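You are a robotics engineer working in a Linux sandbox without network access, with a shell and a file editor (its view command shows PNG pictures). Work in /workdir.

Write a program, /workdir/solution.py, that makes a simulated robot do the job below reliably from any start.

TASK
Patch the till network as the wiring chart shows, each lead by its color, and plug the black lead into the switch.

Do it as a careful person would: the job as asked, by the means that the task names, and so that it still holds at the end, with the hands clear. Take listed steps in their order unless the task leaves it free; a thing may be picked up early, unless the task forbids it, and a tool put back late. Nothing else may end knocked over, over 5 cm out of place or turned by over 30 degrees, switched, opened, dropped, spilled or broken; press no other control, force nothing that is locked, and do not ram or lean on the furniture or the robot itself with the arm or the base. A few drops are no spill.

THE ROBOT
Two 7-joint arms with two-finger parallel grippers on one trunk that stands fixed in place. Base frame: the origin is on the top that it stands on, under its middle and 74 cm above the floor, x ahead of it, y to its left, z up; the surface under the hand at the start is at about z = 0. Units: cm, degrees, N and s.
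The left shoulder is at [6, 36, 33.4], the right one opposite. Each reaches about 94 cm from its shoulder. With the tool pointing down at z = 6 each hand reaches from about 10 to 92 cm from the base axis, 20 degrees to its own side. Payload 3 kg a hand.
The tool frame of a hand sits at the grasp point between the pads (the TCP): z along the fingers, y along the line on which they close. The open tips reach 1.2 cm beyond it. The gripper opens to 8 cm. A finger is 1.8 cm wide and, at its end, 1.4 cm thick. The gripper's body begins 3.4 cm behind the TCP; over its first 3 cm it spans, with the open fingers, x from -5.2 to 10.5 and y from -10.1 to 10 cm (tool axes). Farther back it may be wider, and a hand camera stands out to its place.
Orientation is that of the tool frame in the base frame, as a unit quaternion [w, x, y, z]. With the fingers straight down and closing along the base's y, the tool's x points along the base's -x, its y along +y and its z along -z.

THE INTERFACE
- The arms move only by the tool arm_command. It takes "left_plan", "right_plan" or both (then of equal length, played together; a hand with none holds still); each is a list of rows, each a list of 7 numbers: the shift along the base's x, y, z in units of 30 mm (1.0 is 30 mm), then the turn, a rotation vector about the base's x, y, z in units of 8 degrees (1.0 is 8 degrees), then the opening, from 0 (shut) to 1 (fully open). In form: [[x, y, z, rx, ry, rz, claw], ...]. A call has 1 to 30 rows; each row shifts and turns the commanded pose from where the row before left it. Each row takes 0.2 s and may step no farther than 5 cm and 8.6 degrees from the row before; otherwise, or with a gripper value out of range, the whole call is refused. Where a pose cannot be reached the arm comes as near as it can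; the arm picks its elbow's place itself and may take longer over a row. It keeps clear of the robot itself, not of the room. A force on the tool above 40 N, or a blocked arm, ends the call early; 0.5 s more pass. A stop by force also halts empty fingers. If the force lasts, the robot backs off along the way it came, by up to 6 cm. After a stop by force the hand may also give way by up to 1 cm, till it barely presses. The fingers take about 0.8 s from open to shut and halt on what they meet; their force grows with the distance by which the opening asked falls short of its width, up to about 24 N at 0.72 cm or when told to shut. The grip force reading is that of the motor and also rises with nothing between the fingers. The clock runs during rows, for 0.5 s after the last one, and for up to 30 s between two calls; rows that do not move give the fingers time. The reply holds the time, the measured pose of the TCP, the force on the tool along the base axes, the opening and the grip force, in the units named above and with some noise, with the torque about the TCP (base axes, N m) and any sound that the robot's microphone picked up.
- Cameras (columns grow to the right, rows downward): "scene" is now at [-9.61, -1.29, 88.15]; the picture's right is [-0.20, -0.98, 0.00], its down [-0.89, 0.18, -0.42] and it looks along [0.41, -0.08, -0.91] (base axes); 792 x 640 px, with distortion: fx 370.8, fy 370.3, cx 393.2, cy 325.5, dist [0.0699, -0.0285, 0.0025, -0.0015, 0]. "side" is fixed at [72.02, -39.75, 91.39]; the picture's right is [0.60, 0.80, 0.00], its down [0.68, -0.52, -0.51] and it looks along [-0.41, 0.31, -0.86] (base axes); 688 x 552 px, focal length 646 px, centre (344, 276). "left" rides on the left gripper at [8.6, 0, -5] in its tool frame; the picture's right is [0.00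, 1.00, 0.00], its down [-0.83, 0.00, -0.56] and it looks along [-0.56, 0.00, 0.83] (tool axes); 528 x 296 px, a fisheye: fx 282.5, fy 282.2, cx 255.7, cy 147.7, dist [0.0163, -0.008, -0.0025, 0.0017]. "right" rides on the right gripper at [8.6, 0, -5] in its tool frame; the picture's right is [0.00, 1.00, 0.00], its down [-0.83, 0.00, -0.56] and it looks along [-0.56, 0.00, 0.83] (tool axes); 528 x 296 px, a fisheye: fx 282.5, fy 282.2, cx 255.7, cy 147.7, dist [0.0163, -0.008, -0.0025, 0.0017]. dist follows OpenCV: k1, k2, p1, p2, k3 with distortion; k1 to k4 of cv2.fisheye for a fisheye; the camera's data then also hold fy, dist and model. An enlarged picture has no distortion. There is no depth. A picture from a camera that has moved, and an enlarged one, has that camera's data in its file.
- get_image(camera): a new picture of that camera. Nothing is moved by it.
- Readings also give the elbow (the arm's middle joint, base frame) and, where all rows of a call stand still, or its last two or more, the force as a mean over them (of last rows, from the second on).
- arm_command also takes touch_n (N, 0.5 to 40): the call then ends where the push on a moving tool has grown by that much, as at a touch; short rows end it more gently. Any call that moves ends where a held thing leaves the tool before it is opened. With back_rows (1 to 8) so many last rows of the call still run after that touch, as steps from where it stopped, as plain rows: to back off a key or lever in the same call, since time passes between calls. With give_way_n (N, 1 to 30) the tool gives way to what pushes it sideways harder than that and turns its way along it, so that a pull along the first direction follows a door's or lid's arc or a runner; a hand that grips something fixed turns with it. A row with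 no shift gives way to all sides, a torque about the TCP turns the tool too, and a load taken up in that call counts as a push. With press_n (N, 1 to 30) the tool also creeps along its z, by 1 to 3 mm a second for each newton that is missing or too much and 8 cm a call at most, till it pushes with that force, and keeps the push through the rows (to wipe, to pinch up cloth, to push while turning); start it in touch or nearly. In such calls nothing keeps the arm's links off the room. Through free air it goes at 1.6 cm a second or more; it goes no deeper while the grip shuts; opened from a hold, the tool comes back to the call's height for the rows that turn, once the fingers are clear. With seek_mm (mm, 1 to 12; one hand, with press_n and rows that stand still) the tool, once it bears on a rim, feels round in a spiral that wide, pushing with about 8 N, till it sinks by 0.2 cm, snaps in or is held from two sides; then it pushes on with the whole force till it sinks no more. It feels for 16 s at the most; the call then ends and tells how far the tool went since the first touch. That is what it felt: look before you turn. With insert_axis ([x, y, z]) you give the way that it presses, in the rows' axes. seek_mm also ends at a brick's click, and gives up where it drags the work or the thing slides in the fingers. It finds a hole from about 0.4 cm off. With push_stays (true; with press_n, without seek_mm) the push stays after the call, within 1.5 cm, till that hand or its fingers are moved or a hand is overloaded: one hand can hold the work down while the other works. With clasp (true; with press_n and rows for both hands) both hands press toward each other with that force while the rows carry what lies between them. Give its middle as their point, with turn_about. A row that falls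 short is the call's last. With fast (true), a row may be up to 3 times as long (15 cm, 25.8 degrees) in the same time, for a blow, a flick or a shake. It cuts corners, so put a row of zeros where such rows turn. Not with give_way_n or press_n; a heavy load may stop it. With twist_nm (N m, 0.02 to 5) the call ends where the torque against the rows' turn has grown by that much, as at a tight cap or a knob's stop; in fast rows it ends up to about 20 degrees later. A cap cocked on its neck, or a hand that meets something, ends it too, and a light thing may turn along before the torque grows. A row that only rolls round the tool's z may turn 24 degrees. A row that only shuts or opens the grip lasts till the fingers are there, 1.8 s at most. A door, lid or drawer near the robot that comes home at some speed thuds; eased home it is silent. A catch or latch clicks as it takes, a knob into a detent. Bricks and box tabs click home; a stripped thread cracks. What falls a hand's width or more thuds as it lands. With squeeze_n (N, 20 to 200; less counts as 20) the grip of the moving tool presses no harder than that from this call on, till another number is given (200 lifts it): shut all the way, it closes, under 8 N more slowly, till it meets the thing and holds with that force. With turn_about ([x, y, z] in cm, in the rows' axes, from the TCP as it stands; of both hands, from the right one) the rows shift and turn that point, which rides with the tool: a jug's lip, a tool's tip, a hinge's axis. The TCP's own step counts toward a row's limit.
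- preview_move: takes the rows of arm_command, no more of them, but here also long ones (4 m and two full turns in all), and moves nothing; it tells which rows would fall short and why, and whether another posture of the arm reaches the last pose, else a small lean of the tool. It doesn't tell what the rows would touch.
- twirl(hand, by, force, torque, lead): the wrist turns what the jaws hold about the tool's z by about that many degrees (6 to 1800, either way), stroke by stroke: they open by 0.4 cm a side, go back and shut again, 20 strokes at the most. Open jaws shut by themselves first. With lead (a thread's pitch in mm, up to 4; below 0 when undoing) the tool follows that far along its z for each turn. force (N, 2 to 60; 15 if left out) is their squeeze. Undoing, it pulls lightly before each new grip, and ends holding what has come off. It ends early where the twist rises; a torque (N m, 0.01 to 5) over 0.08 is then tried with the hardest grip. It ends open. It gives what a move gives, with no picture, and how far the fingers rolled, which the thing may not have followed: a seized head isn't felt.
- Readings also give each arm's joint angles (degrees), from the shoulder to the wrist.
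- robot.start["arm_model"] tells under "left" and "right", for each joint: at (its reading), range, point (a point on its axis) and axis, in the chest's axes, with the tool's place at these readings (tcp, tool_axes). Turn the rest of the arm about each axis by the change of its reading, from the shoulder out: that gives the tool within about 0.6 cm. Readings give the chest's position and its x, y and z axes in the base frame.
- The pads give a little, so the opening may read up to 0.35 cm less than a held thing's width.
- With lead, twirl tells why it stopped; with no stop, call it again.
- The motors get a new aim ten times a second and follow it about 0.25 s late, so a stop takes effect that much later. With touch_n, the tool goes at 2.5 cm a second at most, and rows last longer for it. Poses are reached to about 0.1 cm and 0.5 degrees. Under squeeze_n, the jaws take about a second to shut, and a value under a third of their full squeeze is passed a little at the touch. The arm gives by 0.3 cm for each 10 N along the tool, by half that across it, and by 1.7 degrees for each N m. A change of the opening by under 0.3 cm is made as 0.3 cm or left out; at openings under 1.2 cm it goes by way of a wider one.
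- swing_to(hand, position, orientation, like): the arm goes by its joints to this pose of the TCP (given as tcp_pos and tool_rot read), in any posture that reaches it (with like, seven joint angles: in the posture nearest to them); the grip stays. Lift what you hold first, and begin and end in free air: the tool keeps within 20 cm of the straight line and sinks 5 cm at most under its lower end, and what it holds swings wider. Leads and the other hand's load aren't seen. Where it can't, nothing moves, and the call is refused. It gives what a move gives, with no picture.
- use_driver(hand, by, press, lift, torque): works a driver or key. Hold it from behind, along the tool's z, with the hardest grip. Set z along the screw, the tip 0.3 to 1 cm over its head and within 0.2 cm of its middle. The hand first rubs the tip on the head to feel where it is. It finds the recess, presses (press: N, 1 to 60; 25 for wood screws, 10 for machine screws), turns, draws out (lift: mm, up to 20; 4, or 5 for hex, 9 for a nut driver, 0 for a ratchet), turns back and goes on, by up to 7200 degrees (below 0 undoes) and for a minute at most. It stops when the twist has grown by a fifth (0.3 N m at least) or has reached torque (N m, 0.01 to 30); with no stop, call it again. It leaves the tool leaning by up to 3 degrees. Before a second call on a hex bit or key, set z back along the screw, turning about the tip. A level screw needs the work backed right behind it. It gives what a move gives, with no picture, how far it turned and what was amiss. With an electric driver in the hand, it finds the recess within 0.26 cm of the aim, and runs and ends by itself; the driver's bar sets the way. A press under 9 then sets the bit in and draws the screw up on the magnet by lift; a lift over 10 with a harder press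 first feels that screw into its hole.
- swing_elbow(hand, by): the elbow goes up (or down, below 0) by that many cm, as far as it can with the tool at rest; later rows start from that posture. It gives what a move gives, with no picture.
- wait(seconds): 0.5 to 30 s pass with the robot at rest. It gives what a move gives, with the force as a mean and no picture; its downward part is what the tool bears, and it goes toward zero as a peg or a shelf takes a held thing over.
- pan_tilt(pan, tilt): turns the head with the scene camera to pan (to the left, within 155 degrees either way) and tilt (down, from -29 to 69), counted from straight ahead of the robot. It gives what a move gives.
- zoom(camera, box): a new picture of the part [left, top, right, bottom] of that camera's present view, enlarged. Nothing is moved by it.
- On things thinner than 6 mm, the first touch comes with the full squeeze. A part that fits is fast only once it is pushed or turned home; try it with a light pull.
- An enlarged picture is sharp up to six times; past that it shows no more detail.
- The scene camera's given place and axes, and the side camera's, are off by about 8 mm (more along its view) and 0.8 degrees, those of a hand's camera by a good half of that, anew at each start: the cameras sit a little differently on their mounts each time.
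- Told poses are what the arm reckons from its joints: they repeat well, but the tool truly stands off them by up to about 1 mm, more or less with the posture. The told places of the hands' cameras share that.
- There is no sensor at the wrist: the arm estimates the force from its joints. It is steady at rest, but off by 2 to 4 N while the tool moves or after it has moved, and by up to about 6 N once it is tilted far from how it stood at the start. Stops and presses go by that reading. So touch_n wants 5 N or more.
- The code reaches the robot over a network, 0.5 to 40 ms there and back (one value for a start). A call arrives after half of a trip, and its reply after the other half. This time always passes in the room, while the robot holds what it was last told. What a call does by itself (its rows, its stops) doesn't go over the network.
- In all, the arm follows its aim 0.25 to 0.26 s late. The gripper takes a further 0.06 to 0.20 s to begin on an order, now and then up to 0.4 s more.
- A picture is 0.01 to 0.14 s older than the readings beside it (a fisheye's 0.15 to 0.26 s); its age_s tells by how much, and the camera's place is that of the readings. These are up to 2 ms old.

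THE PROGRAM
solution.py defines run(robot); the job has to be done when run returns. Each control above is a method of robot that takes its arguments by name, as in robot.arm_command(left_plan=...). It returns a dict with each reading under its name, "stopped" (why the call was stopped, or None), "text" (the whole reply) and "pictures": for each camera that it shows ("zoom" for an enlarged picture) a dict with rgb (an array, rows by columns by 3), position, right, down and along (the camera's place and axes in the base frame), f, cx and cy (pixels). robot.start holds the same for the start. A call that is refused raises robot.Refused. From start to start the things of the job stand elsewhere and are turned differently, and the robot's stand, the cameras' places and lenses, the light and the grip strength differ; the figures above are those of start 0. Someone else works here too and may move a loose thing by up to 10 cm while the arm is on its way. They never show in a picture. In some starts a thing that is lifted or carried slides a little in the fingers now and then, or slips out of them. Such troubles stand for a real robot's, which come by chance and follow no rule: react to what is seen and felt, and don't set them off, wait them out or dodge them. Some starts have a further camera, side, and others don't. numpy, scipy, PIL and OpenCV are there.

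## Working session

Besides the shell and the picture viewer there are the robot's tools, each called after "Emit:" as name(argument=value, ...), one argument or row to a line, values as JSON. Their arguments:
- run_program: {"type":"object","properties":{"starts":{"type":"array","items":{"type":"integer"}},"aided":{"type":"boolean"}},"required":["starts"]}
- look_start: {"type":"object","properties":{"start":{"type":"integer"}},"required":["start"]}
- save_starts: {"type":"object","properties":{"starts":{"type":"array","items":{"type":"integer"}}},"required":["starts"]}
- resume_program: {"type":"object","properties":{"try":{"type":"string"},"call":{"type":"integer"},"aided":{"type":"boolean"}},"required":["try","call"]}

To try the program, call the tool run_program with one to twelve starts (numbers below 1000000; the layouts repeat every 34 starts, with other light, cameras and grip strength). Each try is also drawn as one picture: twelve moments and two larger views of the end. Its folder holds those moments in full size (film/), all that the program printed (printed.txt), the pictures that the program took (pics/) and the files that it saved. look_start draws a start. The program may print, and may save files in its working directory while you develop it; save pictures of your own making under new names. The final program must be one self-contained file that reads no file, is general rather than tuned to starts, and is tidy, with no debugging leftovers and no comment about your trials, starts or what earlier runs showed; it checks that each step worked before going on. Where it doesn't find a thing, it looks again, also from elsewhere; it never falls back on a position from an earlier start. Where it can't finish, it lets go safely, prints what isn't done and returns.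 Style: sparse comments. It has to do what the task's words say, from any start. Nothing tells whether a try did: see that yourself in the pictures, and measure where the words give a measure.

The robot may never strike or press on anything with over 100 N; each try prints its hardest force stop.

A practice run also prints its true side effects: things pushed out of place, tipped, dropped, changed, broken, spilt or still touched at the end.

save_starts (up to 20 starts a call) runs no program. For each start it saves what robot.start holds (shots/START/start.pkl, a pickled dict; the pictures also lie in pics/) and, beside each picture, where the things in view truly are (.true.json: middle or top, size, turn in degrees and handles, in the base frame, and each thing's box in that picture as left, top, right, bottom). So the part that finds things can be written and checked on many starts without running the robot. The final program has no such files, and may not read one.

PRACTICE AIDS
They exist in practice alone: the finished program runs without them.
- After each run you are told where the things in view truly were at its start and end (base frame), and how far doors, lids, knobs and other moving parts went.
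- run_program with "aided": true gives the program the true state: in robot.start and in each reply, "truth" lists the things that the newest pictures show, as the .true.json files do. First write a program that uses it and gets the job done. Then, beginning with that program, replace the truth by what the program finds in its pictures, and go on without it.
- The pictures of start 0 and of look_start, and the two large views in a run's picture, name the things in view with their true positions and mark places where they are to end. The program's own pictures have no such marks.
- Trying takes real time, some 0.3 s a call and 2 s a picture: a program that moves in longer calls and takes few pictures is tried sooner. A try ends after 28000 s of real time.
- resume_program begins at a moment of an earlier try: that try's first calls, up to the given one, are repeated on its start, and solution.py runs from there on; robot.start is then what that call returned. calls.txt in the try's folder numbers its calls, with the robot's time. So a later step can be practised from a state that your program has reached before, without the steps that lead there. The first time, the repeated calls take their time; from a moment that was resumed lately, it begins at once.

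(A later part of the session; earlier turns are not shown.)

View /workdir/tmp/a.png

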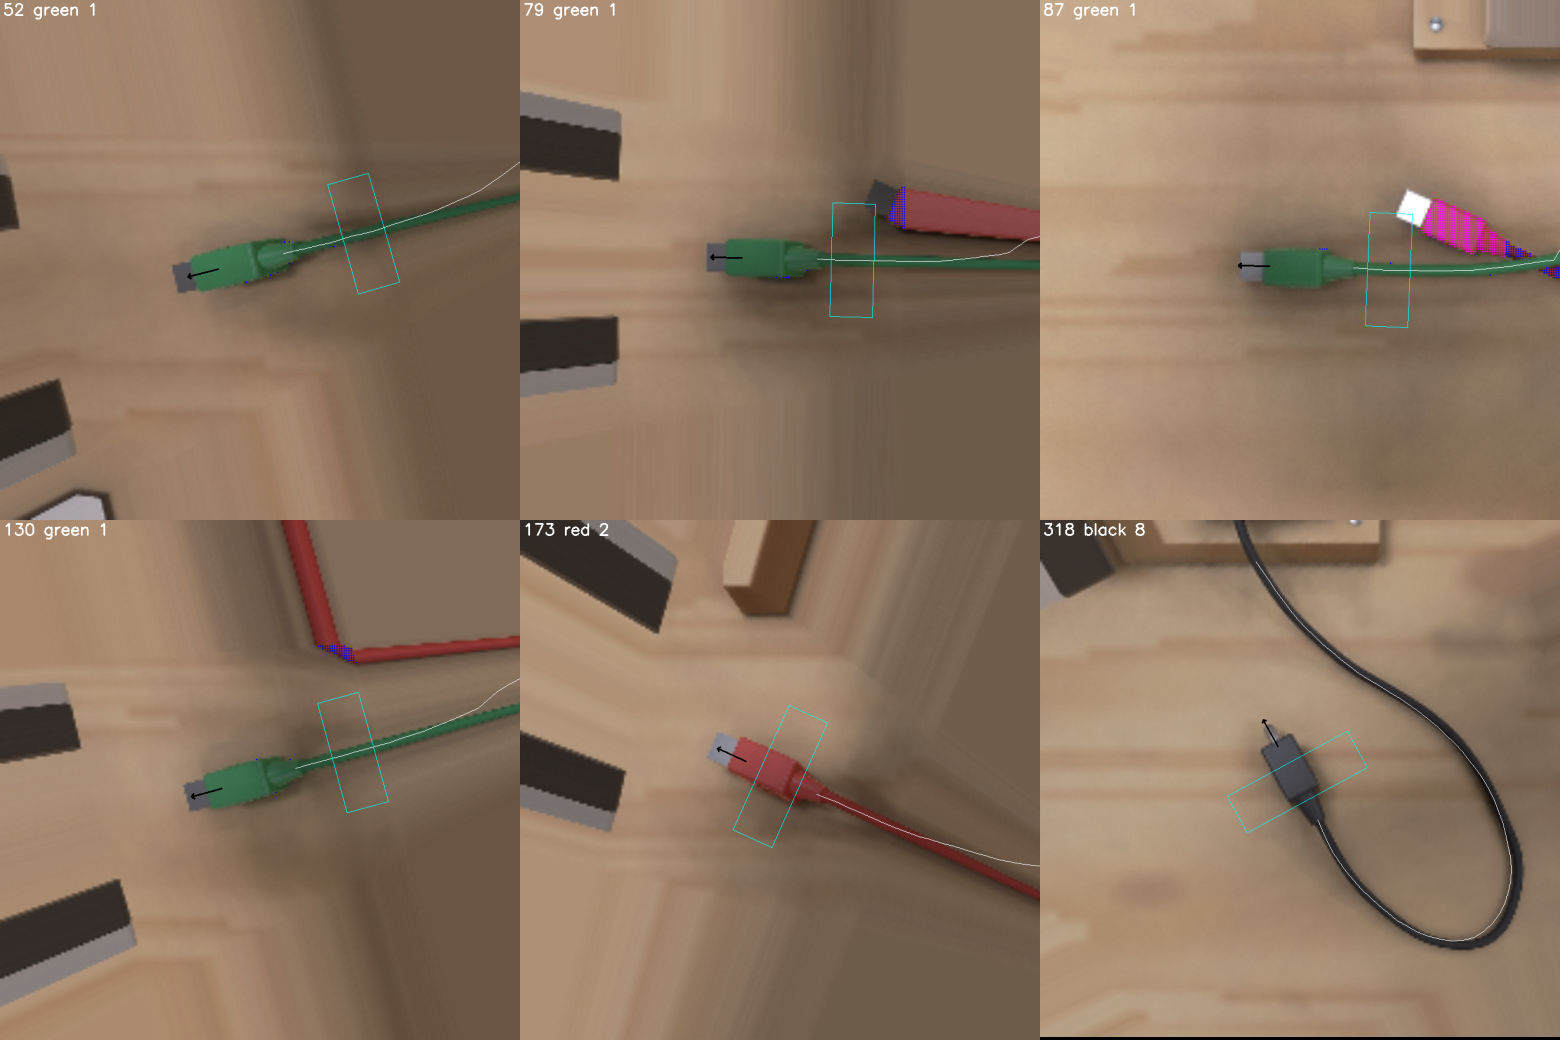

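```bash
cd /workdir; ls; wc -l src/*; cat mk.sh; cat src/p1_base.py
```

```text
build.sh
mk.sh
pics
runs
shots
solution.py
src
start0
tmp
   36 src/dbg.py
  270 src/p1_base.py
  224 src/p2_leads.py
  180 src/p3_arm.py
  161 src/p4_setup.py
  158 src/p5_plan.py
  323 src/p6_act.py
    9 src/x1.py
   32 src/x2.py
   43 src/x3.py
 1436 total
#!/bin/bash
cd /workdir/src; cat p1_base.py p2_leads.py p3_arm.py p4_setup.py p5_plan.py p6_act.py "$@" dbg.py > /workdir/solution.py
"""Patches the till network as its wiring chart shows, then plugs the black lead into the switch.

Poses are [x, y, z, yaw, pitch, roll] in cm and degrees. Unless named otherwise they are in the
board's frame: origin on the bench under the TILL port, x into the boxes, y to the left, z up.
A plug's frame sits where its nose leaves its body, x along the nose. A hand's frame sits at the
TCP, x away from its camera, z up its fingers.
"""
from collections import Counter
from dataclasses import dataclass

import cv2
import numpy as np
from numpy.linalg import inv, norm
from scipy import ndimage as ndi
from scipy.optimize import least_squares
from scipy.spatial import cKDTree
from scipy.spatial.transform import Rotation

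PATCH_COLOURS = ('yellow', 'green', 'red')
COLOURS = PATCH_COLOURS + ('black',)
PORT_NAMES = ('TILL', 'PRINTER', 'CAMERA', 'SPARE', 'PORT 1', 'PORT 2', 'PORT 3', 'PORT 4', 'POWER')
PORTS = np.array([[0.0, -y, 3.4] for y in (0, 4.4, 8.8, 13.2, 24.4, 28.6, 32.8, 37.0, 42.8)])
OUTLETS, SWITCH, POWER = range(0, 4), range(4, 9), 8
BOX_TOP, BOX_DEPTH, SWITCH_WIDTH, SWITCH_MIDDLE = 6.0, 8.9, 23.9, -33.65
CHART_FOOT, CHART_SLOPE = 12.6, 55.0

# Solid things as x range, y range and height: the board, the outlets, the switch, the supply, the chart.
SOLIDS = [(-0.1, 11, -58, 5.8, 1.2), (0, 8.9, -16.2, 2.8, 6), (0, 8.9, -45.6, -21.7, 6),
          (1.3, 9.6, -55.1, -50.2, 5), (12, 35, -70, 25, 27)]
SUPPLY_EXIT, BLACK_LENGTH, PATCH_LENGTH = np.array([0.9, -52.5, 2.5]), 36.0, 49.5
BODY, TAIL, PATCH_NOSE, BLACK_NOSE = 2.48, -3.73, 1.3, 1.0
GRIP_X, CARRY_Z, CARRY_PITCH = -1.6, 6.5, 12.0

# Hand camera zooms: middle row and width, in pixels of the plain picture.
WIDE, NEAR, DOWN, CLOSE, HELD = (148, 400), (148, 290), (90, 300), (150, 200), (240, 150)
PARK_REACH, PARK_AZIMUTH, PARK_Z, TRAVEL_Z = 40.0, 42.0, 38.0, 33.0
FLIP = np.diag([-1.0, 1.0, -1.0])


class Trouble(Exception):
    """A step did not work."""


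# ---------------------------------------------------------------- geometry

def wrap(angle):
    return (angle + 180.0) % 360.0 - 180.0


def heading(angle):
    angle = np.radians(angle)
    return np.stack([np.cos(angle), np.sin(angle)], -1)


def bearing(v):
    return np.degrees(np.arctan2(v[..., 1], v[..., 0]))


def pose(x=0.0, y=0.0, z=0.0, yaw=0.0, pitch=0.0, roll=0.0):
    return np.stack(np.broadcast_arrays(x, y, z, yaw, pitch, roll), -1).astype(float)


def frame(v):
    """The 4x4 matrix of a pose, or of each in an array of poses."""
    T = np.zeros(v.shape[:-1] + (4, 4))
    angles = (v[..., 3:] * [1, -1, 1]).reshape(-1, 3)
    T[..., :3, :3] = Rotation.from_euler('ZYX', angles, degrees=True).as_matrix().reshape(T[..., :3, :3].shape)
    T[..., :3, 3], T[..., 3, 3] = v[..., :3], 1.0
    return T


def coords(T, near_yaw=0.0):
    yaw, dip, roll = Rotation.from_matrix(T[:3, :3]).as_euler('ZYX', degrees=True)
    return np.r_[T[:3, 3], near_yaw + wrap(yaw - near_yaw), -dip, roll]


def apply(T, points):
    shift = T[..., None, :3, 3] if T.ndim > 2 else T[:3, 3]
    return np.asarray(points) @ np.swapaxes(T[..., :3, :3], -1, -2) + shift


def backed(v, distance):
    """The hand's pose drawn back along its fingers."""
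    return np.concatenate([v[..., :3] + distance * frame(v)[..., :3, 2], v[..., 3:]], -1)


def grid(xs, ys, zs):
    return np.stack(np.meshgrid(xs, ys, zs, indexing='ij'), -1).astype(float)


def combinations(*options):
    return [axis.ravel() for axis in np.meshgrid(*options, indexing='ij')]


def block(xs, ys, zs):
    return grid(xs, ys, zs).reshape(-1, 3)


def sub_peak(values):
    i = int(np.clip(np.argmax(values), 1, len(values) - 2))
    bend = values[i - 1] - 2 * values[i] + values[i + 1]
    return i + (np.clip(0.5 * (values[i - 1] - values[i + 1]) / bend, -1, 1) if bend < 0 else 0)


# ---------------------------------------------------------------- pictures

@dataclass
class View:
    rgb: np.ndarray
    f: float
    centre: np.ndarray
    T: np.ndarray

    @classmethod
    def of(cls, picture):
        T = np.eye(4)
        u, _, v = np.linalg.svd(np.array([picture['right'], picture['down'], picture['along']], float).T)
        T[:3, :3], T[:3, 3] = u @ v, picture['position']
        return cls(picture['rgb'], picture['f'], np.array([picture['cx'], picture['cy']]), T)

    def placed(self, T):
        return View(self.rgb, self.f, self.centre, T)

    def above_fingers(self):
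        """The part of a hand's picture that the fingers do not reach into."""
        return View(self.rgb[:int(self.centre[1] + 0.3 * self.f)], self.f, self.centre, self.T)

    def project(self, points):
        local = (points - self.T[:3, 3]) @ self.T[:3, :3]
        return self.f * local[..., :2] / np.maximum(local[..., 2:], 1e-3) + self.centre

    def behind(self, point, z):
        """Where the line of sight through the point comes down to that height."""
        ray = point - self.T[:3, 3]
        return point[:2] + ray[:2] * (z - point[2]) / ray[2]

    def scale(self, point):
        """Pixels per cm at that point."""
        return self.f / ((point - self.T[:3, 3]) @ self.T[:3, 2])

    def shows(self, pixels, margin=2):
        return np.all((pixels > margin) & (pixels < np.array(self.rgb.shape[1::-1]) - 1 - margin), -1)

    def sample(self, points):
        """The picture at a 2-D grid of points, and where it has them in view."""
        pixels = np.clip(self.project(points), -9, 9999).astype(np.float32)
        image = cv2.remap(self.rgb, pixels[..., 0], pixels[..., 1], cv2.INTER_LINEAR,
                          borderMode=cv2.BORDER_REPLICATE)
        return image, self.shows(pixels)


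def tint(rgb, colour):
    """Positive where the picture has that colour."""
    smooth = cv2.GaussianBlur(rgb.astype(np.float32), (0, 0), 0.8)
    log = np.log(smooth + 8)
    warm, gold = log[..., 0] - log[..., 1], log[..., 1] - log[..., 2]
    if colour == 'red':
        return np.minimum(warm - 0.42, warm - gold - 0.25)
    if colour == 'green':
        return np.minimum(-warm - 0.15, gold + 0.02)
    if colour == 'yellow':
        return np.minimum(gold - 1.5 * warm - 0.33, 2 * (warm + 0.1))
    if colour == 'blue':
        return np.minimum(-warm - gold - 0.3, -gold - 0.1)
    wood = (warm + gold > 0.22) & (warm + gold < 0.9)
    level, hue = np.median([log[..., 0][wood], (warm + gold)[wood]], 1) if wood.any() else (5.0, 0.45)
    darkness = level - log.max(-1)
    return np.minimum(darkness - 0.4, hue * (0.62 + 0.2 * np.clip(darkness, 0, 1)) - np.abs(warm) - np.abs(gold))


def blobs(mask):
    """The mask's connected parts as arrays of (row, column), largest first."""
    labels, _ = ndi.label(mask, np.ones((3, 3)))
    parts = [np.argwhere(labels[box] == n + 1) + [box[0].start, box[1].start]
             for n, box in enumerate(ndi.find_objects(labels))]
    return sorted(parts, key=len, reverse=True)


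def find_board(view, around, reach, cell):
    """The board's pose in the view's frame, from the outline of the blue switch's top."""
    steps = np.arange(-reach, reach, cell)
    points = grid(around[0] + steps, around[1] + steps, [BOX_TOP])[:, :, 0]
    image, seen = view.sample(points)
    gap = np.ones((int(1.2 / cell) | 1,) * 2, np.uint8)
    mask = cv2.morphologyEx(((tint(image, 'blue') > 0) & seen).astype(np.uint8), cv2.MORPH_CLOSE, gap)
    found = []
    for part in blobs(cv2.morphologyEx(mask, cv2.MORPH_OPEN, gap))[:6]:
        xy = points[part[:, 0], part[:, 1], :2]
        middle, size, angle = cv2.minAreaRect(xy.astype(np.float32))
        if not (21 < max(size) < 29 and 7.5 < min(size) < 15 and len(xy) * cell ** 2 > 0.7 * np.prod(size)):
            continue
        yaw = angle + (90 if size[0] > size[1] else 0)
        if heading(yaw) @ (middle - view.T[:2, 3]) < 0:
            yaw += 180
        ahead, left = heading(yaw), heading(yaw + 90)
        # The front and end faces are blue too, so only the back strip of the top is measured.
        back = np.percentile(xy @ ahead, 99) + 0.1
        ends = np.percentile((xy @ left)[xy @ ahead > back - 1.5], [1, 99])
        camera = view.T[:2, 3] @ left
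        side = (ends.mean() if ends[0] < camera < ends[1] else
                ends[0] + SWITCH_WIDTH / 2 - 0.2 if camera > ends[1] else ends[1] - SWITCH_WIDTH / 2 + 0.2)
        origin = (back - BOX_DEPTH) * ahead + (side - SWITCH_MIDDLE) * left
        found.append((norm(middle - view.T[:2, 3]), pose(*origin, 0, wrap(yaw))))
    return min(found, key=lambda item: item[0])[1] if found else None


def find_port(view, place, search, is_round):
    """Where the port's dark opening shows on the face, within `search` cm of `place`."""
    cell, run = 0.02, (9 if is_round else 35)
    half_w, half_h = (16, 16) if is_round else (32, 23)
    slack = 5 if search > 1 else 3
    edge_room = slack + 4
    spare = int(search / cell) + edge_room
    ys, zs = (-cell * np.arange(-n - spare, n + spare + 1) for n in (half_w, half_h))
    image, _ = view.sample(place + grid([0], ys, zs)[0].transpose(1, 0, 2))
    grey = np.log(image.mean(2) + 10)
    across = ndi.uniform_filter1d(ndi.gaussian_filter(grey, 1.5, order=(0, 1)), run, 0)
    down = ndi.uniform_filter1d(ndi.gaussian_filter(grey, 1.5, order=(1, 0)), run, 1)
    sides = [np.roll(ndi.maximum_filter1d(sign * edge, 2 * slack + 1, axis), -sign * half, axis)
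             for edge, axis, half in ((across, 1, half_w), (down, 0, half_h)) for sign in (-1, 1)]
    top, left = half_h + edge_room, half_w + edge_room
    score = ndi.gaussian_filter(np.min(sides, 0), 1.5)[top:-top, left:-left]
    if score.max() < 0.02:
        return None
    i, j = np.add(np.unravel_index(score.argmax(), score.shape), (top, left))

    def middle(line, at, half):
        starts = {sign: at + sign * half - edge_room for sign in (-1, 1)}
        return np.mean([n + sub_peak(sign * line[n:n + 2 * edge_room + 1]) for sign, n in starts.items()])

    found = place + [0, ys[0] - cell * middle(across[i], j, half_w), zs[0] - cell * middle(down[:, j], i, half_h)]
    return found if view.shows(view.project(found), 0.7 * view.scale(found)) else None


def read_chart(view):
    """Follows each coloured line of the chart's drawing to the two squares that it joins."""
    cell = 0.08
    up, across = np.arange(36, 8, -cell), np.arange(25, -65, -cell)
    run, rise = heading(CHART_SLOPE)
    points = np.stack(np.broadcast_arrays(CHART_FOOT + run * up[:, None], across, rise * up[:, None]), -1)
    image, seen = view.sample(points)
    panels = [p for p in blobs((tint(image, 'blue') > 0) & seen)[:4] if 12 < np.ptp(p[:, 1]) * cell < 20]
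    if not panels:
        return None
    panel = panels[0]
    top, bottom, width = panel[:, 0].min(), panel[:, 0].max(), np.ptp(panel[:, 1])
    first, last = max(int(panel[:, 1].min() - 1.15 * width), 0), panel[:, 1].max()
    drawing = image[top:int(bottom + 0.4 * width), first:last]
    tips = {}
    for colour in PATCH_COLOURS:
        line = [p for p in blobs(tint(drawing, colour) > 0) if len(p) > 60]
        if not line:
            return None
        line = np.concatenate(line)
        outlet_side = line[:, 1] < panel[:, 1].min() - first
        if outlet_side.all() or not outlet_side.any():
            return None
        tips[colour] = [p[p[:, 0] <= p[:, 0].min() + 3].mean(0) for p in (line[outlet_side], line[~outlet_side])]
    rows, columns = np.concatenate(list(tips.values())).T
    every = np.arange(drawing.shape[1])
    level = np.polyval(np.polyfit(columns, rows, 1), every) - 0.022 * width
    profile = ndi.map_coordinates(drawing[..., 2].astype(float), [level, every], order=1)
    dark = profile < 0.7 * np.median(image[panel[:, 0], panel[:, 1], 2])
    squares = np.array(sorted(p[:, 1].mean() for p in blobs(dark[None]) if len(p) > 0.05 * width))
    if len(squares) != len(PORTS):
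        return None
    wiring = {colour: [int(np.abs(squares - tip[1]).argmin()) for tip in ends] for colour, ends in tips.items()}
    used = sum(wiring.values(), [])
    fits = np.abs(squares[used] - columns).max() < 0.04 * width and len(set(used) - {POWER}) == len(used)
    return wiring if fits and all(a in OUTLETS and b in SWITCH for a, b in wiring.values()) else None
```

```bash
cd /workdir; cat src/p2_leads.py
```

```text
# ---------------------------------------------------------------- plugs and leads

def plug_hulls():
    """A plug's rounded body and its tapered sleeve, as points on two convex hulls."""
    rounding, corner = 0.14, block([0, 1], [0, 1], [0, 1])[1:]
    corner = np.array([BODY / 2, 0.743, 0.71]) - rounding + rounding * corner / norm(corner, axis=1, keepdims=True)
    body = (block([-1, 1], [-1, 1], [-1, 1])[:, None] * corner).reshape(-1, 3) - [BODY / 2, 0, 0]
    ring = heading(np.arange(0, 360, 15))
    return body, np.concatenate([np.c_[np.full(len(ring), x), r * ring] for x, r in ((-BODY, 0.54), (TAIL, 0.32))])


PLUG_HULLS = plug_hulls()


def outline(view, v):
    """Points of the plug, in its own frame, that lie on its silhouette, and their normals in the picture."""
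    hulls, rims = [], []
    for part in PLUG_HULLS:
        pixels = view.project(apply(frame(v), part)).astype(np.float32)
        order = cv2.convexHull(pixels, returnPoints=False).ravel()
        ring = part[np.r_[order, order[0]]]
        along = np.r_[0, np.cumsum(norm(np.diff(ring, axis=0), axis=1))]
        rims.append(np.stack([np.interp(np.arange(0, along[-1], 0.1), along, axis) for axis in ring.T], 1))
        hulls.append(pixels[order])
    points, normals = [], []
    for rim, other in zip(rims, hulls[::-1]):
        pixels = view.project(apply(frame(v), rim))
        free = np.array([cv2.pointPolygonTest(other, tuple(map(float, pixel)), False) < 0 for pixel in pixels])
        free &= rim[:, 0] > TAIL + 0.1
        points.append(rim[free])
        normals.append(heading(bearing(np.roll(pixels, -1, 0) - np.roll(pixels, 1, 0)) - 90)[free])
    return np.concatenate(points), np.concatenate(normals)


def softened(error):
    return np.sign(error) * np.sqrt(np.log1p(error ** 2))


def fit_plug(view, colour, prior, spread, shifts=((0, 0, 0, 0, 0, 0),), sides=True):
    """Fits the plug's silhouette to its colour. Gives its pose and the share of outline that matches."""
    mask = (tint(view.rgb, colour) > 0).astype(np.uint8)
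    inside, outside = (cv2.distanceTransform(m, cv2.DIST_L2, cv2.DIST_MASK_PRECISE) for m in (mask, 1 - mask))
    field = cv2.GaussianBlur(np.clip(outside - inside, -300, 300), (0, 0), 1.0) / view.scale(prior[:3])

    def rim(v):
        points = outline(view, v)[0]
        return points[sides | (np.abs(points[:, 1]) < 0.56)]

    def gaps(v, points):
        pixels = view.project(apply(frame(v), points))
        return ndi.map_coordinates(field, pixels.T[::-1], order=1, mode='constant', cval=1.0)

    def cost(v, points, soft):
        return np.r_[softened(gaps(v, points) / soft), (v - prior) / spread]

    best = None
    for shift in shifts:
        v = prior + shift
        for soft in (0.25, 0.08, 0.04):
            v = least_squares(cost, v, x_scale=[1, 1, 1, 30, 30, 30], args=(rim(v), soft), max_nfev=25).x
        match = np.mean(np.abs(gaps(v, rim(v))) < 0.06)
        if best is None or match > best[1] + 0.03:
            best = v, match
        if match > 0.85:
            break
    return sharpen_fit(view, best[0], prior, spread), best[1]


def sharpen_fit(view, v, prior, spread):
    """Moves the outline to where the picture is half way from the colour inside it to that outside."""
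    image, scale = cv2.GaussianBlur(view.rgb.astype(np.float32), (0, 0), 0.7), view.scale(v[:3])

    def cost(v, points, edges, normals, weights):
        gaps = np.sum((view.project(apply(frame(v), points)) - edges) * normals, 1) / scale
        return np.r_[weights * softened(gaps / 0.025), (v - prior) / spread]

    for reach in (0.16, 0.12, 0.09):
        points, normals = outline(view, v)
        pixels, offsets = view.project(apply(frame(v), points)), np.linspace(-1, 1, 21) * max(reach * scale, 4)
        cuts = (pixels[:, None] + offsets[:, None] * normals[:, None]).astype(np.float32)
        cuts = cv2.remap(image, cuts[..., 0], cuts[..., 1], cv2.INTER_LINEAR, borderMode=cv2.BORDER_REPLICATE)
        outer = cuts[:, -3:].mean(1)
        contrast = cuts[:, :3].mean(1) - outer
        share = np.einsum('nkc,nc->nk', cuts - outer[:, None], contrast) / (np.sum(contrast ** 2, 1)[:, None] + 1)
        edges = pixels + normals * (2 * np.clip(share, 0, 1).mean(1, keepdims=True) - 1) * offsets[-1]
        weights = np.clip(norm(contrast, axis=1) / 20 - 1, 0, 1)
        v = least_squares(cost, v, x_scale=[1, 1, 1, 30, 30, 30], args=(points, edges, normals, weights), max_nfev=25).x
    return v


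@dataclass
class Plug:
    colour: str
    pose: np.ndarray
    cable: np.ndarray
    hidden: int = 0


class Bench:
    """The leads that one picture shows, seen from straight above."""

    def __init__(self, view, xs, ys, cell, plugged):
        self.cell, self.corner = cell, np.array([xs[0], ys[0]])
        points = grid(np.arange(*xs, cell), np.arange(*ys, cell), [0.6])[:, :, 0]
        pixels = view.project(points)
        seen = view.shows(pixels) & ~((points[..., 0] > 0.2) & (np.abs(points[..., 1] + 26.1) < 32.5))
        self.masks, self.marks = {}, []
        for n, colour in enumerate(COLOURS):
            tinted = ndi.map_coordinates(tint(view.rgb, colour), np.moveaxis(pixels, -1, 0)[::-1], order=1)
            mask = (tinted > 0) & seen
            if colour == 'black':
                mask &= norm(points[..., :2] - SUPPLY_EXIT[:2], axis=-1) < BLACK_LENGTH
                mask &= ndi.maximum_filter(sum(self.masks.values()), int(0.7 / cell) | 1) == 0
            tall = ndi.uniform_filter(mask.astype(np.float32), int(1.1 / cell) | 1) > 0.85
            tall = ndi.maximum_filter(tall, int(1.4 / cell) | 1) | ((points[..., 0] > -8) & (colour in plugged))
            self.masks[colour] = mask.astype(np.float32)
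            if colour == 'black':
                self.cord = ((tinted > -0.1) & seen).astype(np.float32)
                mask &= (points[..., 0] < -1.8) | (points[..., 1] < -47)
            self.marks.append(np.c_[points[mask][:, :2], tall[mask], np.full(mask.sum(), n)])
        self.marks = np.concatenate(self.marks)

    def at(self, image, xy, order=0):
        return ndi.map_coordinates(image, np.moveaxis((xy - self.corner) / self.cell, -1, 0), order=order)

    def plugs(self, colour):
        """The plugs of that colour, best first."""
        own = self.masks[colour]
        # Where another lead lies on top, it is taken as half likely to hide this one.
        mask = np.maximum(own, 0.5 * np.max([self.masks[c] for c in PATCH_COLOURS], 0))
        dense = ndi.uniform_filter(mask, int(1.5 / self.cell) | 1) > 0.62
        dense &= ndi.uniform_filter(own, int(1.5 / self.cell) | 1) > 0.3
        stride = max(1, round(0.15 / self.cell))
        middles = np.argwhere(dense[::stride, ::stride]) * stride * self.cell + self.corner
        if not len(middles):
            return []
        middles = middles[::1 + len(middles) // 3000]
        half = BODY / 2
        regions = [(0.7, block(np.linspace(0.2 - half, half - 0.2, 6), [-0.55, -0.2, 0.2, 0.55], [0])),
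                   (0.3, block(-half - np.linspace(0.3, 1.8, 6), [0], [0])),
                   (-0.35, block(half + np.linspace(0.45, 1.2, 3), [-0.4, 0, 0.4], [0])),
                   (-0.35, block(np.linspace(-half, half, 5), [-1.3, 1.3], [0])),
                   (-0.3, block(-half - np.linspace(0.6, 1.4, 3), [-0.85, 0.85], [0]))]
        yaws = np.arange(-180, 180, 5.0)
        score = sum(weight * self.at(mask if weight > 0 else own,
                                     middles[:, None, None] + apply(frame(pose(yaw=yaws)), region)[..., :2]).mean(2)
                    for weight, region in regions)
        found = []
        while score.max() > 0.66 and len(found) < 6:
            i = score.max(1).argmax()
            near = norm(middles - middles[i], axis=1) < 2.2
            rows, columns = np.nonzero((score > score.max() - 0.03) & near[:, None])
            yaw = bearing(heading(yaws[columns]).mean(0))
            front = middles[rows].mean(0) + half * heading(yaw)
            cable = self.trace(colour, front + TAIL * heading(yaw), yaw + 180)
            if len(cable) > 3:
                found.append(Plug(colour, pose(*front, 0.7, yaw), cable))
            score[near] = 0
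        return found

    def trace(self, colour, start, yaw):
        """Follows a cable in steps of 0.5 cm, across short gaps."""
        soft = ndi.gaussian_filter(self.cord if colour == 'black' else self.masks[colour], 0.22 / self.cell)
        turns, points, gap = np.arange(-24.0, 25, 3), [start], 0
        while len(points) < 84 and gap < 8:
            ahead = points[-1] + heading(yaw + turns)[:, None] * np.array([0.6, 1.1, 1.6])[:, None]
            score = self.at(soft, ahead, 1).mean(1) - 0.001 * np.abs(turns)
            gap = gap + 1 if score.max() < 0.2 else 0
            yaw += 0 if gap else turns[score.argmax()]
            points.append(points[-1] + 0.5 * heading(yaw))
        return np.array(points[:len(points) - gap])

    def hidden_end(self, colour, cable):
        """Where the plug would lie if the cable, as far as it was traced, ran straight on."""
        length = BLACK_LENGTH + TAIL if colour == 'black' else PATCH_LENGTH + 2 * TAIL
        yaw, hidden = bearing(cable[-1] - cable[-6]), max(1, int(2 * length) - len(cable))
        rest = cable[-1] + 0.5 * np.arange(hidden, 0, -1)[:, None] * heading(yaw)
        return Plug(colour, pose(*(rest[0] - TAIL * heading(yaw)), 0.7, yaw), np.r_[rest, cable[::-1]], hidden)

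    def centred(self, colour, cable):
        """A cable's line from another picture, moved onto the cable in this one."""
        across = heading(bearing(np.gradient(cable, axis=0)) + 90)
        offsets = np.arange(-1.5, 1.55, 0.05)
        cuts = self.at(self.masks[colour], cable[:, None] + across[:, None] * offsets[:, None])
        width = cuts.sum(1) * 0.05
        good = np.flatnonzero((width > 0.2) & (width < 0.9))
        if len(good) < 6:
            return None
        shift = np.interp(np.arange(len(cable)), good, (cuts @ offsets)[good] / cuts.sum(1)[good])
        return cable + across * shift[:, None]


def without(marks, plug):
    """The marks (x, y, tall, colour) of all but this plug and its cable."""
    local = apply(inv(frame(plug.pose * [1, 1, 0, 1, 0, 0])), marks[:, :3] * [1, 1, 0])
    body = (np.abs(local[:, 0] + 1.3) < 3.3) & (np.abs(local[:, 1]) < 1.6)
    cable = cKDTree(plug.cable).query(marks[:, :2], distance_upper_bound=0.9)[0] < 0.9
    colours = np.array(COLOURS)[marks[:, 3].astype(int)]
    return marks[~((body | cable) & (colours == plug.colour) | body & (colours == 'black'))]


def covered(marks, hands, half_width):
    """How many marks lie under or between the fingers, for each pose."""
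    counts = np.zeros(len(hands), int)
    if len(marks):
        near = cKDTree(marks[:, :2]).query_ball_point(hands[:, :2], np.hypot(1.0, half_width))
        for n, (hand, width) in enumerate(zip(hands, np.broadcast_to(half_width, len(hands)))):
            offsets = marks[near[n], :2] - hand[:2]
            counts[n] = np.sum((np.abs(offsets @ heading(hand[3])) < 1.0) & (np.abs(offsets @ heading(hand[3] + 90)) < width))
    return counts


def finger_points(opening):
    pads = block([-0.9, 0.9], [opening / 2, opening / 2 + 1.4], [-1.2, 0.8])
    shanks = np.concatenate([block([-1, 1], [opening / 2 + 1.4 + 0.42 * (z - 0.8)], [z]) for z in (1.5, 2.2, 2.9)])
    return np.concatenate([np.r_[pads, shanks] * [1, side, 1] for side in (-1, 1)])


HAND_POINTS = np.concatenate([
    block([-2.4, 2.4], np.linspace(-10.1, 10.1, 31), [3.4]), block([-1.2, 0, 1.2], [-10.1, 10.1], [3.4]),
    block([-3.2, 3.2], np.linspace(-10.3, 10.3, 11), [5.0]), block([3.4, 4.4, 5.4], [-1.6, 0, 1.6], [4.4]),
    block([-7.4, -9.2, -11.0], [-2.2, 2.2], [3.4])])
```

```bash
cd /workdir; cat src/p3_arm.py src/p4_setup.py
```

```text
# ---------------------------------------------------------------- arms

class Arm:
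    """One arm with its camera, driven in the board's frame."""

    def __init__(self, job, name):
        self.job, self.name = job, name
        self.side = 1 if name == 'left' else -1
        self.shoulder = np.array(job.robot.start['chest position']) + [6.0, 36.0 * self.side, 0.0]
        self.mount = np.zeros(6)
        self.opening = min(8.0, float(self.reading('gripper_width')))
        self.goal = self.measured(self.wound_yaw())

    def reading(self, key):
        return np.array(self.job.reply[f'{self.name}_{key}'], float)

    def measured(self, near_yaw):
        T = np.eye(4)
        T[:3, :3] = Rotation.from_quat(np.roll(self.reading('tool_rot'), -1)).as_matrix() @ FLIP
        T[:3, 3] = self.reading('tcp_pos')
        return coords(T, near_yaw)

    def to_base(self, v):
        board = self.job.board
        return np.concatenate([apply(frame(board), v[..., :3]), v[..., 3:] + [board[3], 0, 0]], -1)

    def to_board(self, v):
        board = self.job.board
        return np.concatenate([apply(inv(frame(board)), v[..., :3]), v[..., 3:] - [board[3], 0, 0]], -1)

    @property
    def aim(self):
        return self.to_board(self.goal)

    @property
    def at(self):
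        return self.to_board(self.measured(self.goal[3]))

    @property
    def force(self):
        return self.reading('contact_force') @ frame(self.job.board)[:3, :3]

    def strain(self, v):
        """Below 1 where the arm can take the pose; the yaw counts with its winding."""
        v = self.to_base(v)
        up = frame(v)[..., :3, 2]
        flange = v[..., :3] + 20.7 * up - self.shoulder
        radial = flange - np.sum(flange * up, -1, keepdims=True) * up
        stretch = norm(flange - 8.8 * radial / norm(radial, axis=-1, keepdims=True), axis=-1)
        twist = self.side * (v[..., 3] - bearing(flange)) + 45.0
        # The idle arm needs more room at the height of its shoulder, and when it is reached past.
        other = flange[..., :2] + [0.0, 2 * self.shoulder[1]]
        past = np.clip(1 - self.side * other[..., 1] / 8, 0, 1.5)
        room = 21 + past * np.interp(v[..., 2], [7, 13], [0.5, 3.7]) + np.interp(v[..., 2], [14, 17], [0, 5])
        return np.max([0.5 + (stretch / 70.5) ** 2 / 2, 26.7 / norm(flange, axis=-1),
                       np.abs(twist) / 152.0, room / norm(other, axis=-1)], 0)

    def effort(self, v):
        """The worst strain on the way down to the pose along the fingers."""
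        return np.max([self.strain(backed(v, height)) for height in (0, 6, 12)], 0)

    def rows(self, path, step):
        rows, last = [], self.goal
        for v in map(self.to_base, path):
            count = int(max(1, np.ceil(norm(v[:3] - last[:3]) / step), np.ceil(np.abs(v - last)[3:].sum() / 8.2)))
            frames = [frame(last + (v - last) * k / count) for k in range(count + 1)]
            for a, b in zip(frames, frames[1:]):
                turn = Rotation.from_matrix(b[:3, :3] @ a[:3, :3].T).as_rotvec(degrees=True)
                rows.append(np.r_[(b - a)[:3, 3] / 3.0, turn / 8.0, self.opening / 8.0].tolist())
            last = v
        return rows

    def can(self, path):
        """Whether the robot says that it can follow the whole path from here."""
        rows = np.array(self.rows(path, 4.5))
        merged = []
        for group in np.array_split(rows, min(len(rows), 30)):
            turn = Rotation.identity()
            for row in group:
                turn = Rotation.from_rotvec(8.0 * row[3:6], degrees=True) * turn
            merged.append(np.r_[group[:, :3].sum(0), turn.as_rotvec(degrees=True) / 8.0, group[-1, 6]].tolist())
        try:
            return 'fall short' not in self.job.robot.preview_move(**{f'{self.name}_plan': merged})['text']
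        except self.job.robot.Refused:
            return False

    def move(self, *path, opening=None, step=4.5, rest=0, **options):
        """Follows the path; returns why it was cut short, or None."""
        if opening is not None:
            self.opening = opening
        rows = self.rows(path, step) if path else []
        rows += [[0.0] * 6 + [float(self.opening) / 8.0]] * max(rest, not path)
        for first in range(0, len(rows), 30):
            reply = self.job.robot.arm_command(**{f'{self.name}_plan': rows[first:first + 30]}, **options)
            self.job.reply = reply
            if reply['stopped'] or 'press_n' in options:
                self.goal = self.measured(self.wound_yaw())
                return reply['stopped']
        if path:
            self.goal = self.to_base(path[-1])
            miss = self.at - path[-1]
            if norm(miss[:3]) > 0.9 or norm(miss[3:]) > 5:
                self.goal = self.measured(self.wound_yaw())
                return 'out of reach'
        return None

    def wound_yaw(self):
        """The hand's yaw with its winding, roughly, from the wrist's last joint."""
        return bearing(self.reading('tcp_pos') - self.shoulder) + self.side * self.reading('joint angles')[6]

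    def go(self, *path, **options):
        stopped = self.move(*path, **options)
        if stopped:
            raise Trouble(f'the {self.name} arm did not arrive ({stopped})')

    def swing(self, azimuth, radius, z, yaw):
        """By the joints to an upright pose, with the elbow straight over the arm."""
        upper, fore, out, rise = 32.7, 39.3, radius - 8.8, z + 20.7 - self.shoulder[2]
        span = np.hypot(out, rise)
        elbow = 206.7 - np.degrees(np.arccos((upper ** 2 + fore ** 2 - span ** 2) / (2 * upper * fore)))
        lean = 75.4 - np.degrees(np.arctan2(rise, out) + np.arccos((upper ** 2 + span ** 2 - fore ** 2) / (2 * upper * span)))
        like = [-self.side * azimuth, lean, 0.0, elbow, 0.0, 180 - lean - elbow, self.side * (yaw - azimuth)]
        goal = pose(*(self.shoulder[:2] + radius * heading(azimuth)), z, yaw)
        orientation = np.roll(Rotation.from_matrix(frame(goal)[:3, :3] @ FLIP).as_quat(), 1)
        self.job.reply = self.job.robot.swing_to(hand=self.name, position=goal[:3].tolist(),
                                                 orientation=orientation.tolist(), like=[float(q) for q in like])
        self.goal = self.measured(self.wound_yaw()) if self.job.reply['stopped'] else goal
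        if self.job.reply['stopped']:
            raise Trouble(f'the {self.name} arm was stopped on its way')

    def shaft(self, v):
        """The nearest upright pose above which the hand can go straight up, clear of both shoulders."""
        spots = v * [1, 1, 1, 1, 0, 0] + pose(*combinations(*[np.arange(-20, 21, 2.0)] * 2))
        high = spots * [1, 1, 0, 1, 1, 1] + pose(z=TRAVEL_Z)
        reach = norm(self.to_base(spots)[:, :2] - self.shoulder[:2], axis=1)
        cost = (norm(spots[:, :2] - v[:2], axis=1) + 300 * np.clip(self.strain(high) - 0.96, 0, None)
                + 5 * np.clip(33 - reach, 0, None) + np.clip(spots[:, 0] - max(v[0], -2), 0, None))
        return spots[cost.argmin()]

    def rise(self):
        if self.goal[2] < TRAVEL_Z - 1:
            lifted = self.aim + pose(z=np.clip(9 - self.goal[2], 0, 6))
            spot = self.shaft(lifted)
            self.move(lifted, spot, np.r_[spot[:2], TRAVEL_Z, spot[3:]])

    def swing_round(self, goal):
        """Round the arm's own base to an upright pose in the base frame."""
        start, end = (np.array([bearing(v[:2] - self.shoulder[:2]), norm(v[:2] - self.shoulder[:2]), v[2], v[3]])
                      for v in (self.goal, goal))
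        for share in np.linspace(0, 1, 2 + int(abs(end[0] - start[0]) / 75))[1:]:
            self.swing(*(start + share * (end - start)))

    def travel(self, target, opening):
        """Up, across and down to the target."""
        self.rise()
        spot = self.shaft(target)
        self.swing_round(self.to_base(np.r_[spot[:2], TRAVEL_Z, spot[3:]]))
        path = [np.r_[spot[:2], target[2:]], target]
        if not self.can(path):
            raise Trouble(f'the {self.name} arm cannot get there')
        self.go(*path, opening=opening, rest=2)

    def park(self):
        azimuth = PARK_AZIMUTH * self.side
        spot = pose(*(self.shoulder[:2] + PARK_REACH * heading(azimuth)), PARK_Z, azimuth)
        if norm(self.goal - spot) > 0.5:
            self.rise()
            self.swing_round(spot)

    def picture(self, zoom):
        """A zoomed picture as the robot tells it, in the base frame."""
        row, width = zoom
        box = [256 - width / 2, row - 2, 256 + width / 2, row + 2]
        return View.of(self.job.robot.zoom(camera=self.name, box=box)['pictures']['zoom'])

    def look(self, zoom):
        view = self.picture(zoom)
        return view.placed(inv(frame(self.job.board)) @ view.T @ frame(self.mount))


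# ---------------------------------------------------------------- the job

@dataclass
class Grasp:
    cost: float
    kind: str
    arm: Arm
    hand: np.ndarray
    opening: float
    direct: bool
    plug: Plug
    port: int


class Job:
    def __init__(self, robot):
        self.robot, self.reply = robot, robot.start
        self.board = pose()
        self.ports = PORTS.copy()
        self.arms = [Arm(self, 'left'), Arm(self, 'right')]
        self.scene = None
        self.scene_fix = np.eye(4)
        self.wiring = None
        self.marks = None
        self.plugged, self.home = set(), set()
        self.history = []

    def park(self):
        for arm in self.arms:
            arm.park()

    def scene_zoom(self, corners):
        """The scene camera's zoom on the given points, in the board's frame."""
        pixels = self.scene.placed(self.scene_fix @ self.scene.T).project(corners)
        size = np.array(self.scene.rgb.shape[1::-1])
        box = np.r_[np.clip(pixels.min(0), 0, size - 20), np.clip(pixels.max(0), 20, size)]
        view = View.of(self.robot.zoom(camera='scene', box=box.round().tolist())['pictures']['zoom'])
        return view.placed(self.scene_fix @ view.T)

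    def locate_board(self):
        for pan, tilt in ((0, 62), (35, 55), (-35, 55), (0, 45), (70, 55), (-70, 55)):
            self.reply = self.robot.pan_tilt(pan=pan, tilt=tilt)
            self.scene = View.of(self.robot.get_image(camera='scene')['pictures']['scene'])
            board = find_board(self.scene, (30, 0), 75, 0.3)
            if board is None:
                continue
            self.scene_fix = inv(frame(board))
            view = self.scene_zoom(block([-5, 14], [-15, -52], [BOX_TOP]))
            shift = find_board(view, (4, SWITCH_MIDDLE), 20, 0.08)
            if shift is not None:
                self.board = coords(frame(board) @ frame(shift))
                self.scene_fix = inv(frame(self.board))
                return
        raise Trouble('the switch was not found')

    def read_wiring(self):
        for left, right in ((15, -50), (25, -20), (-5, -65)):
            self.wiring = read_chart(self.scene_zoom(block([22], [left, right], [8, 27])))
            if self.wiring:
                self.wiring['black'] = [POWER]
                return
        raise Trouble('the wiring chart could not be read')

    def calibrate(self):
        """Finds the ports and how each hand's camera sits, from several views of the ports."""
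        def stations(y, swing):
            return [pose(-4, y, 13, 0, 8), pose(-5, y + swing / 8, 11, -swing, 8), pose(-5, y - swing / 8, 11, swing, 8)]

        def plan(arm):
            middles = (-6.6, -30.7)
            y, swing = min(((y, swing) for y in middles for swing in (40, 30, 20)),
                           key=lambda o: max(0.93, arm.strain(np.array(stations(*o))).max()) - o[1] / 2000 + arm.side * o[0] / 1e4)
            other = pose(-4, sum(middles) - y, 13)
            return stations(y, swing) + [other if arm.strain(other) < 0.98 else pose(-3.2, y, 8, 0, 5)]

        views = []
        for arm, path in sorted(((arm, plan(arm)) for arm in self.arms), key=lambda item: item[1][0][1]):
            if not views:
                self.find_switch_from_above(arm)
            arm.travel(path[0], 8.0)
            for station in path:
                arm.move(station, rest=2)
                views.append((arm, arm.picture(NEAR)))
            self.adjust(views)
            arm.park()
        self.align_scene()

    def align_scene(self):
        """Corrects the scene camera's told place by where it shows the ports."""
        view = self.scene_zoom(block([-3, 3], [3, -46], [3.4]))
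        found = [(port, find_port(view, port, 1.1, False)) for port in self.ports[:POWER]]
        seen = [(port, view.project(spot)) for port, spot in found if spot is not None]
        if len(seen) >= 5:
            ports, pixels = map(np.array, zip(*seen))

            def fix(x):
                return frame(pose(0, -20, 3.4)) @ frame(x) @ frame(pose(0, 20, -3.4))

            def cost(x):
                error = (view.placed(fix(x) @ view.T).project(ports) - pixels).ravel() / view.scale(ports[0]) / 0.05
                return np.r_[error / (1 + error ** 2) ** 0.25, x / [0.5, 0.5, 1, 1, 1, 1]]

            x = least_squares(cost, np.zeros(6)).x
            DBG('scene fix', len(seen), x, np.abs(cost(x)[:-6]).max())
            self.scene_fix = fix(x) @ self.scene_fix

    def find_switch_from_above(self, arm):
        for x, y, z in ((2, SWITCH_MIDDLE, 30), (-5, SWITCH_MIDDLE + 5, 30), (-8, SWITCH_MIDDLE - 5, 25)):
            arm.travel(arm.shaft(pose(x, y, z)), 8.0)
            shift = find_board(arm.look(WIDE), (4, SWITCH_MIDDLE), 20, 0.08)
            if shift is not None:
                self.board = coords(frame(self.board) @ frame(shift))
                return
        raise Trouble('the hand camera does not see the switch')

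    def adjust(self, views):
        """Fits the board's pose, the switch's place on it and the cameras' mounts to the ports seen."""
        def unpack(x):
            ports = PORTS.copy()
            ports[SWITCH] += x[4:7]
            mounts = {arm: x[7 + 6 * n:13 + 6 * n] for n, arm in enumerate(self.arms)}
            return start + pose(*x[:4]), ports, mounts, x[19:].reshape(-1, 3)

        def placed(x):
            board, ports, mounts, slips = unpack(x)
            to_board = inv(frame(board))
            return ports, [view.placed(frame(pose(*slip)) @ to_board @ view.T @ frame(mounts[arm]))
                           for (arm, view), slip in zip(views, slips)]

        def misfit(x):
            ports, cameras = placed(x)
            return np.concatenate([(cameras[n].project(ports[k]) - pixel) / cameras[n].scale(ports[k])
                                   for n, k, pixel in seen])

        def cost(x):
            error = misfit(x) / 0.012
            return np.r_[error / (1 + (error / 3) ** 2) ** 0.25, x / spread]

        start = self.board.copy()
        spread = np.r_[2, 2, 0.05, 3, 0.04, 0.3, 0.03, [0.6] * 12, [0.05] * 3 * len(views)]
        x = np.r_[np.zeros(7), self.arms[0].mount, self.arms[1].mount, np.zeros(3 * len(views))]
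        for search in (1.6, 1.1, 0.2):
            ports, cameras = placed(x)
            seen = []
            for n, camera in enumerate(cameras):
                for k in np.flatnonzero(camera.shows(camera.project(ports), 20)):
                    found = find_port(camera, ports[k], search, k == POWER)
                    if found is not None:
                        seen.append((n, k, camera.project(found)))
            if not seen:
                raise Trouble('no port was seen')
            x = least_squares(cost, x, x_scale=spread).x
        good = norm(misfit(x).reshape(-1, 2), axis=1) < 0.06
        if len({n for (n, _, _), ok in zip(seen, good) if ok}) < len(views) - 1:
            raise Trouble('the views of the ports do not agree')
        self.board, self.ports, mounts, _ = unpack(x)
        for arm in self.arms:
            arm.mount = mounts[arm]
        DBG('adjust', len(seen), good.sum(), np.abs(misfit(x)).mean(), self.board, x[4:7], x[7:19], np.abs(x[19:]).max())
```

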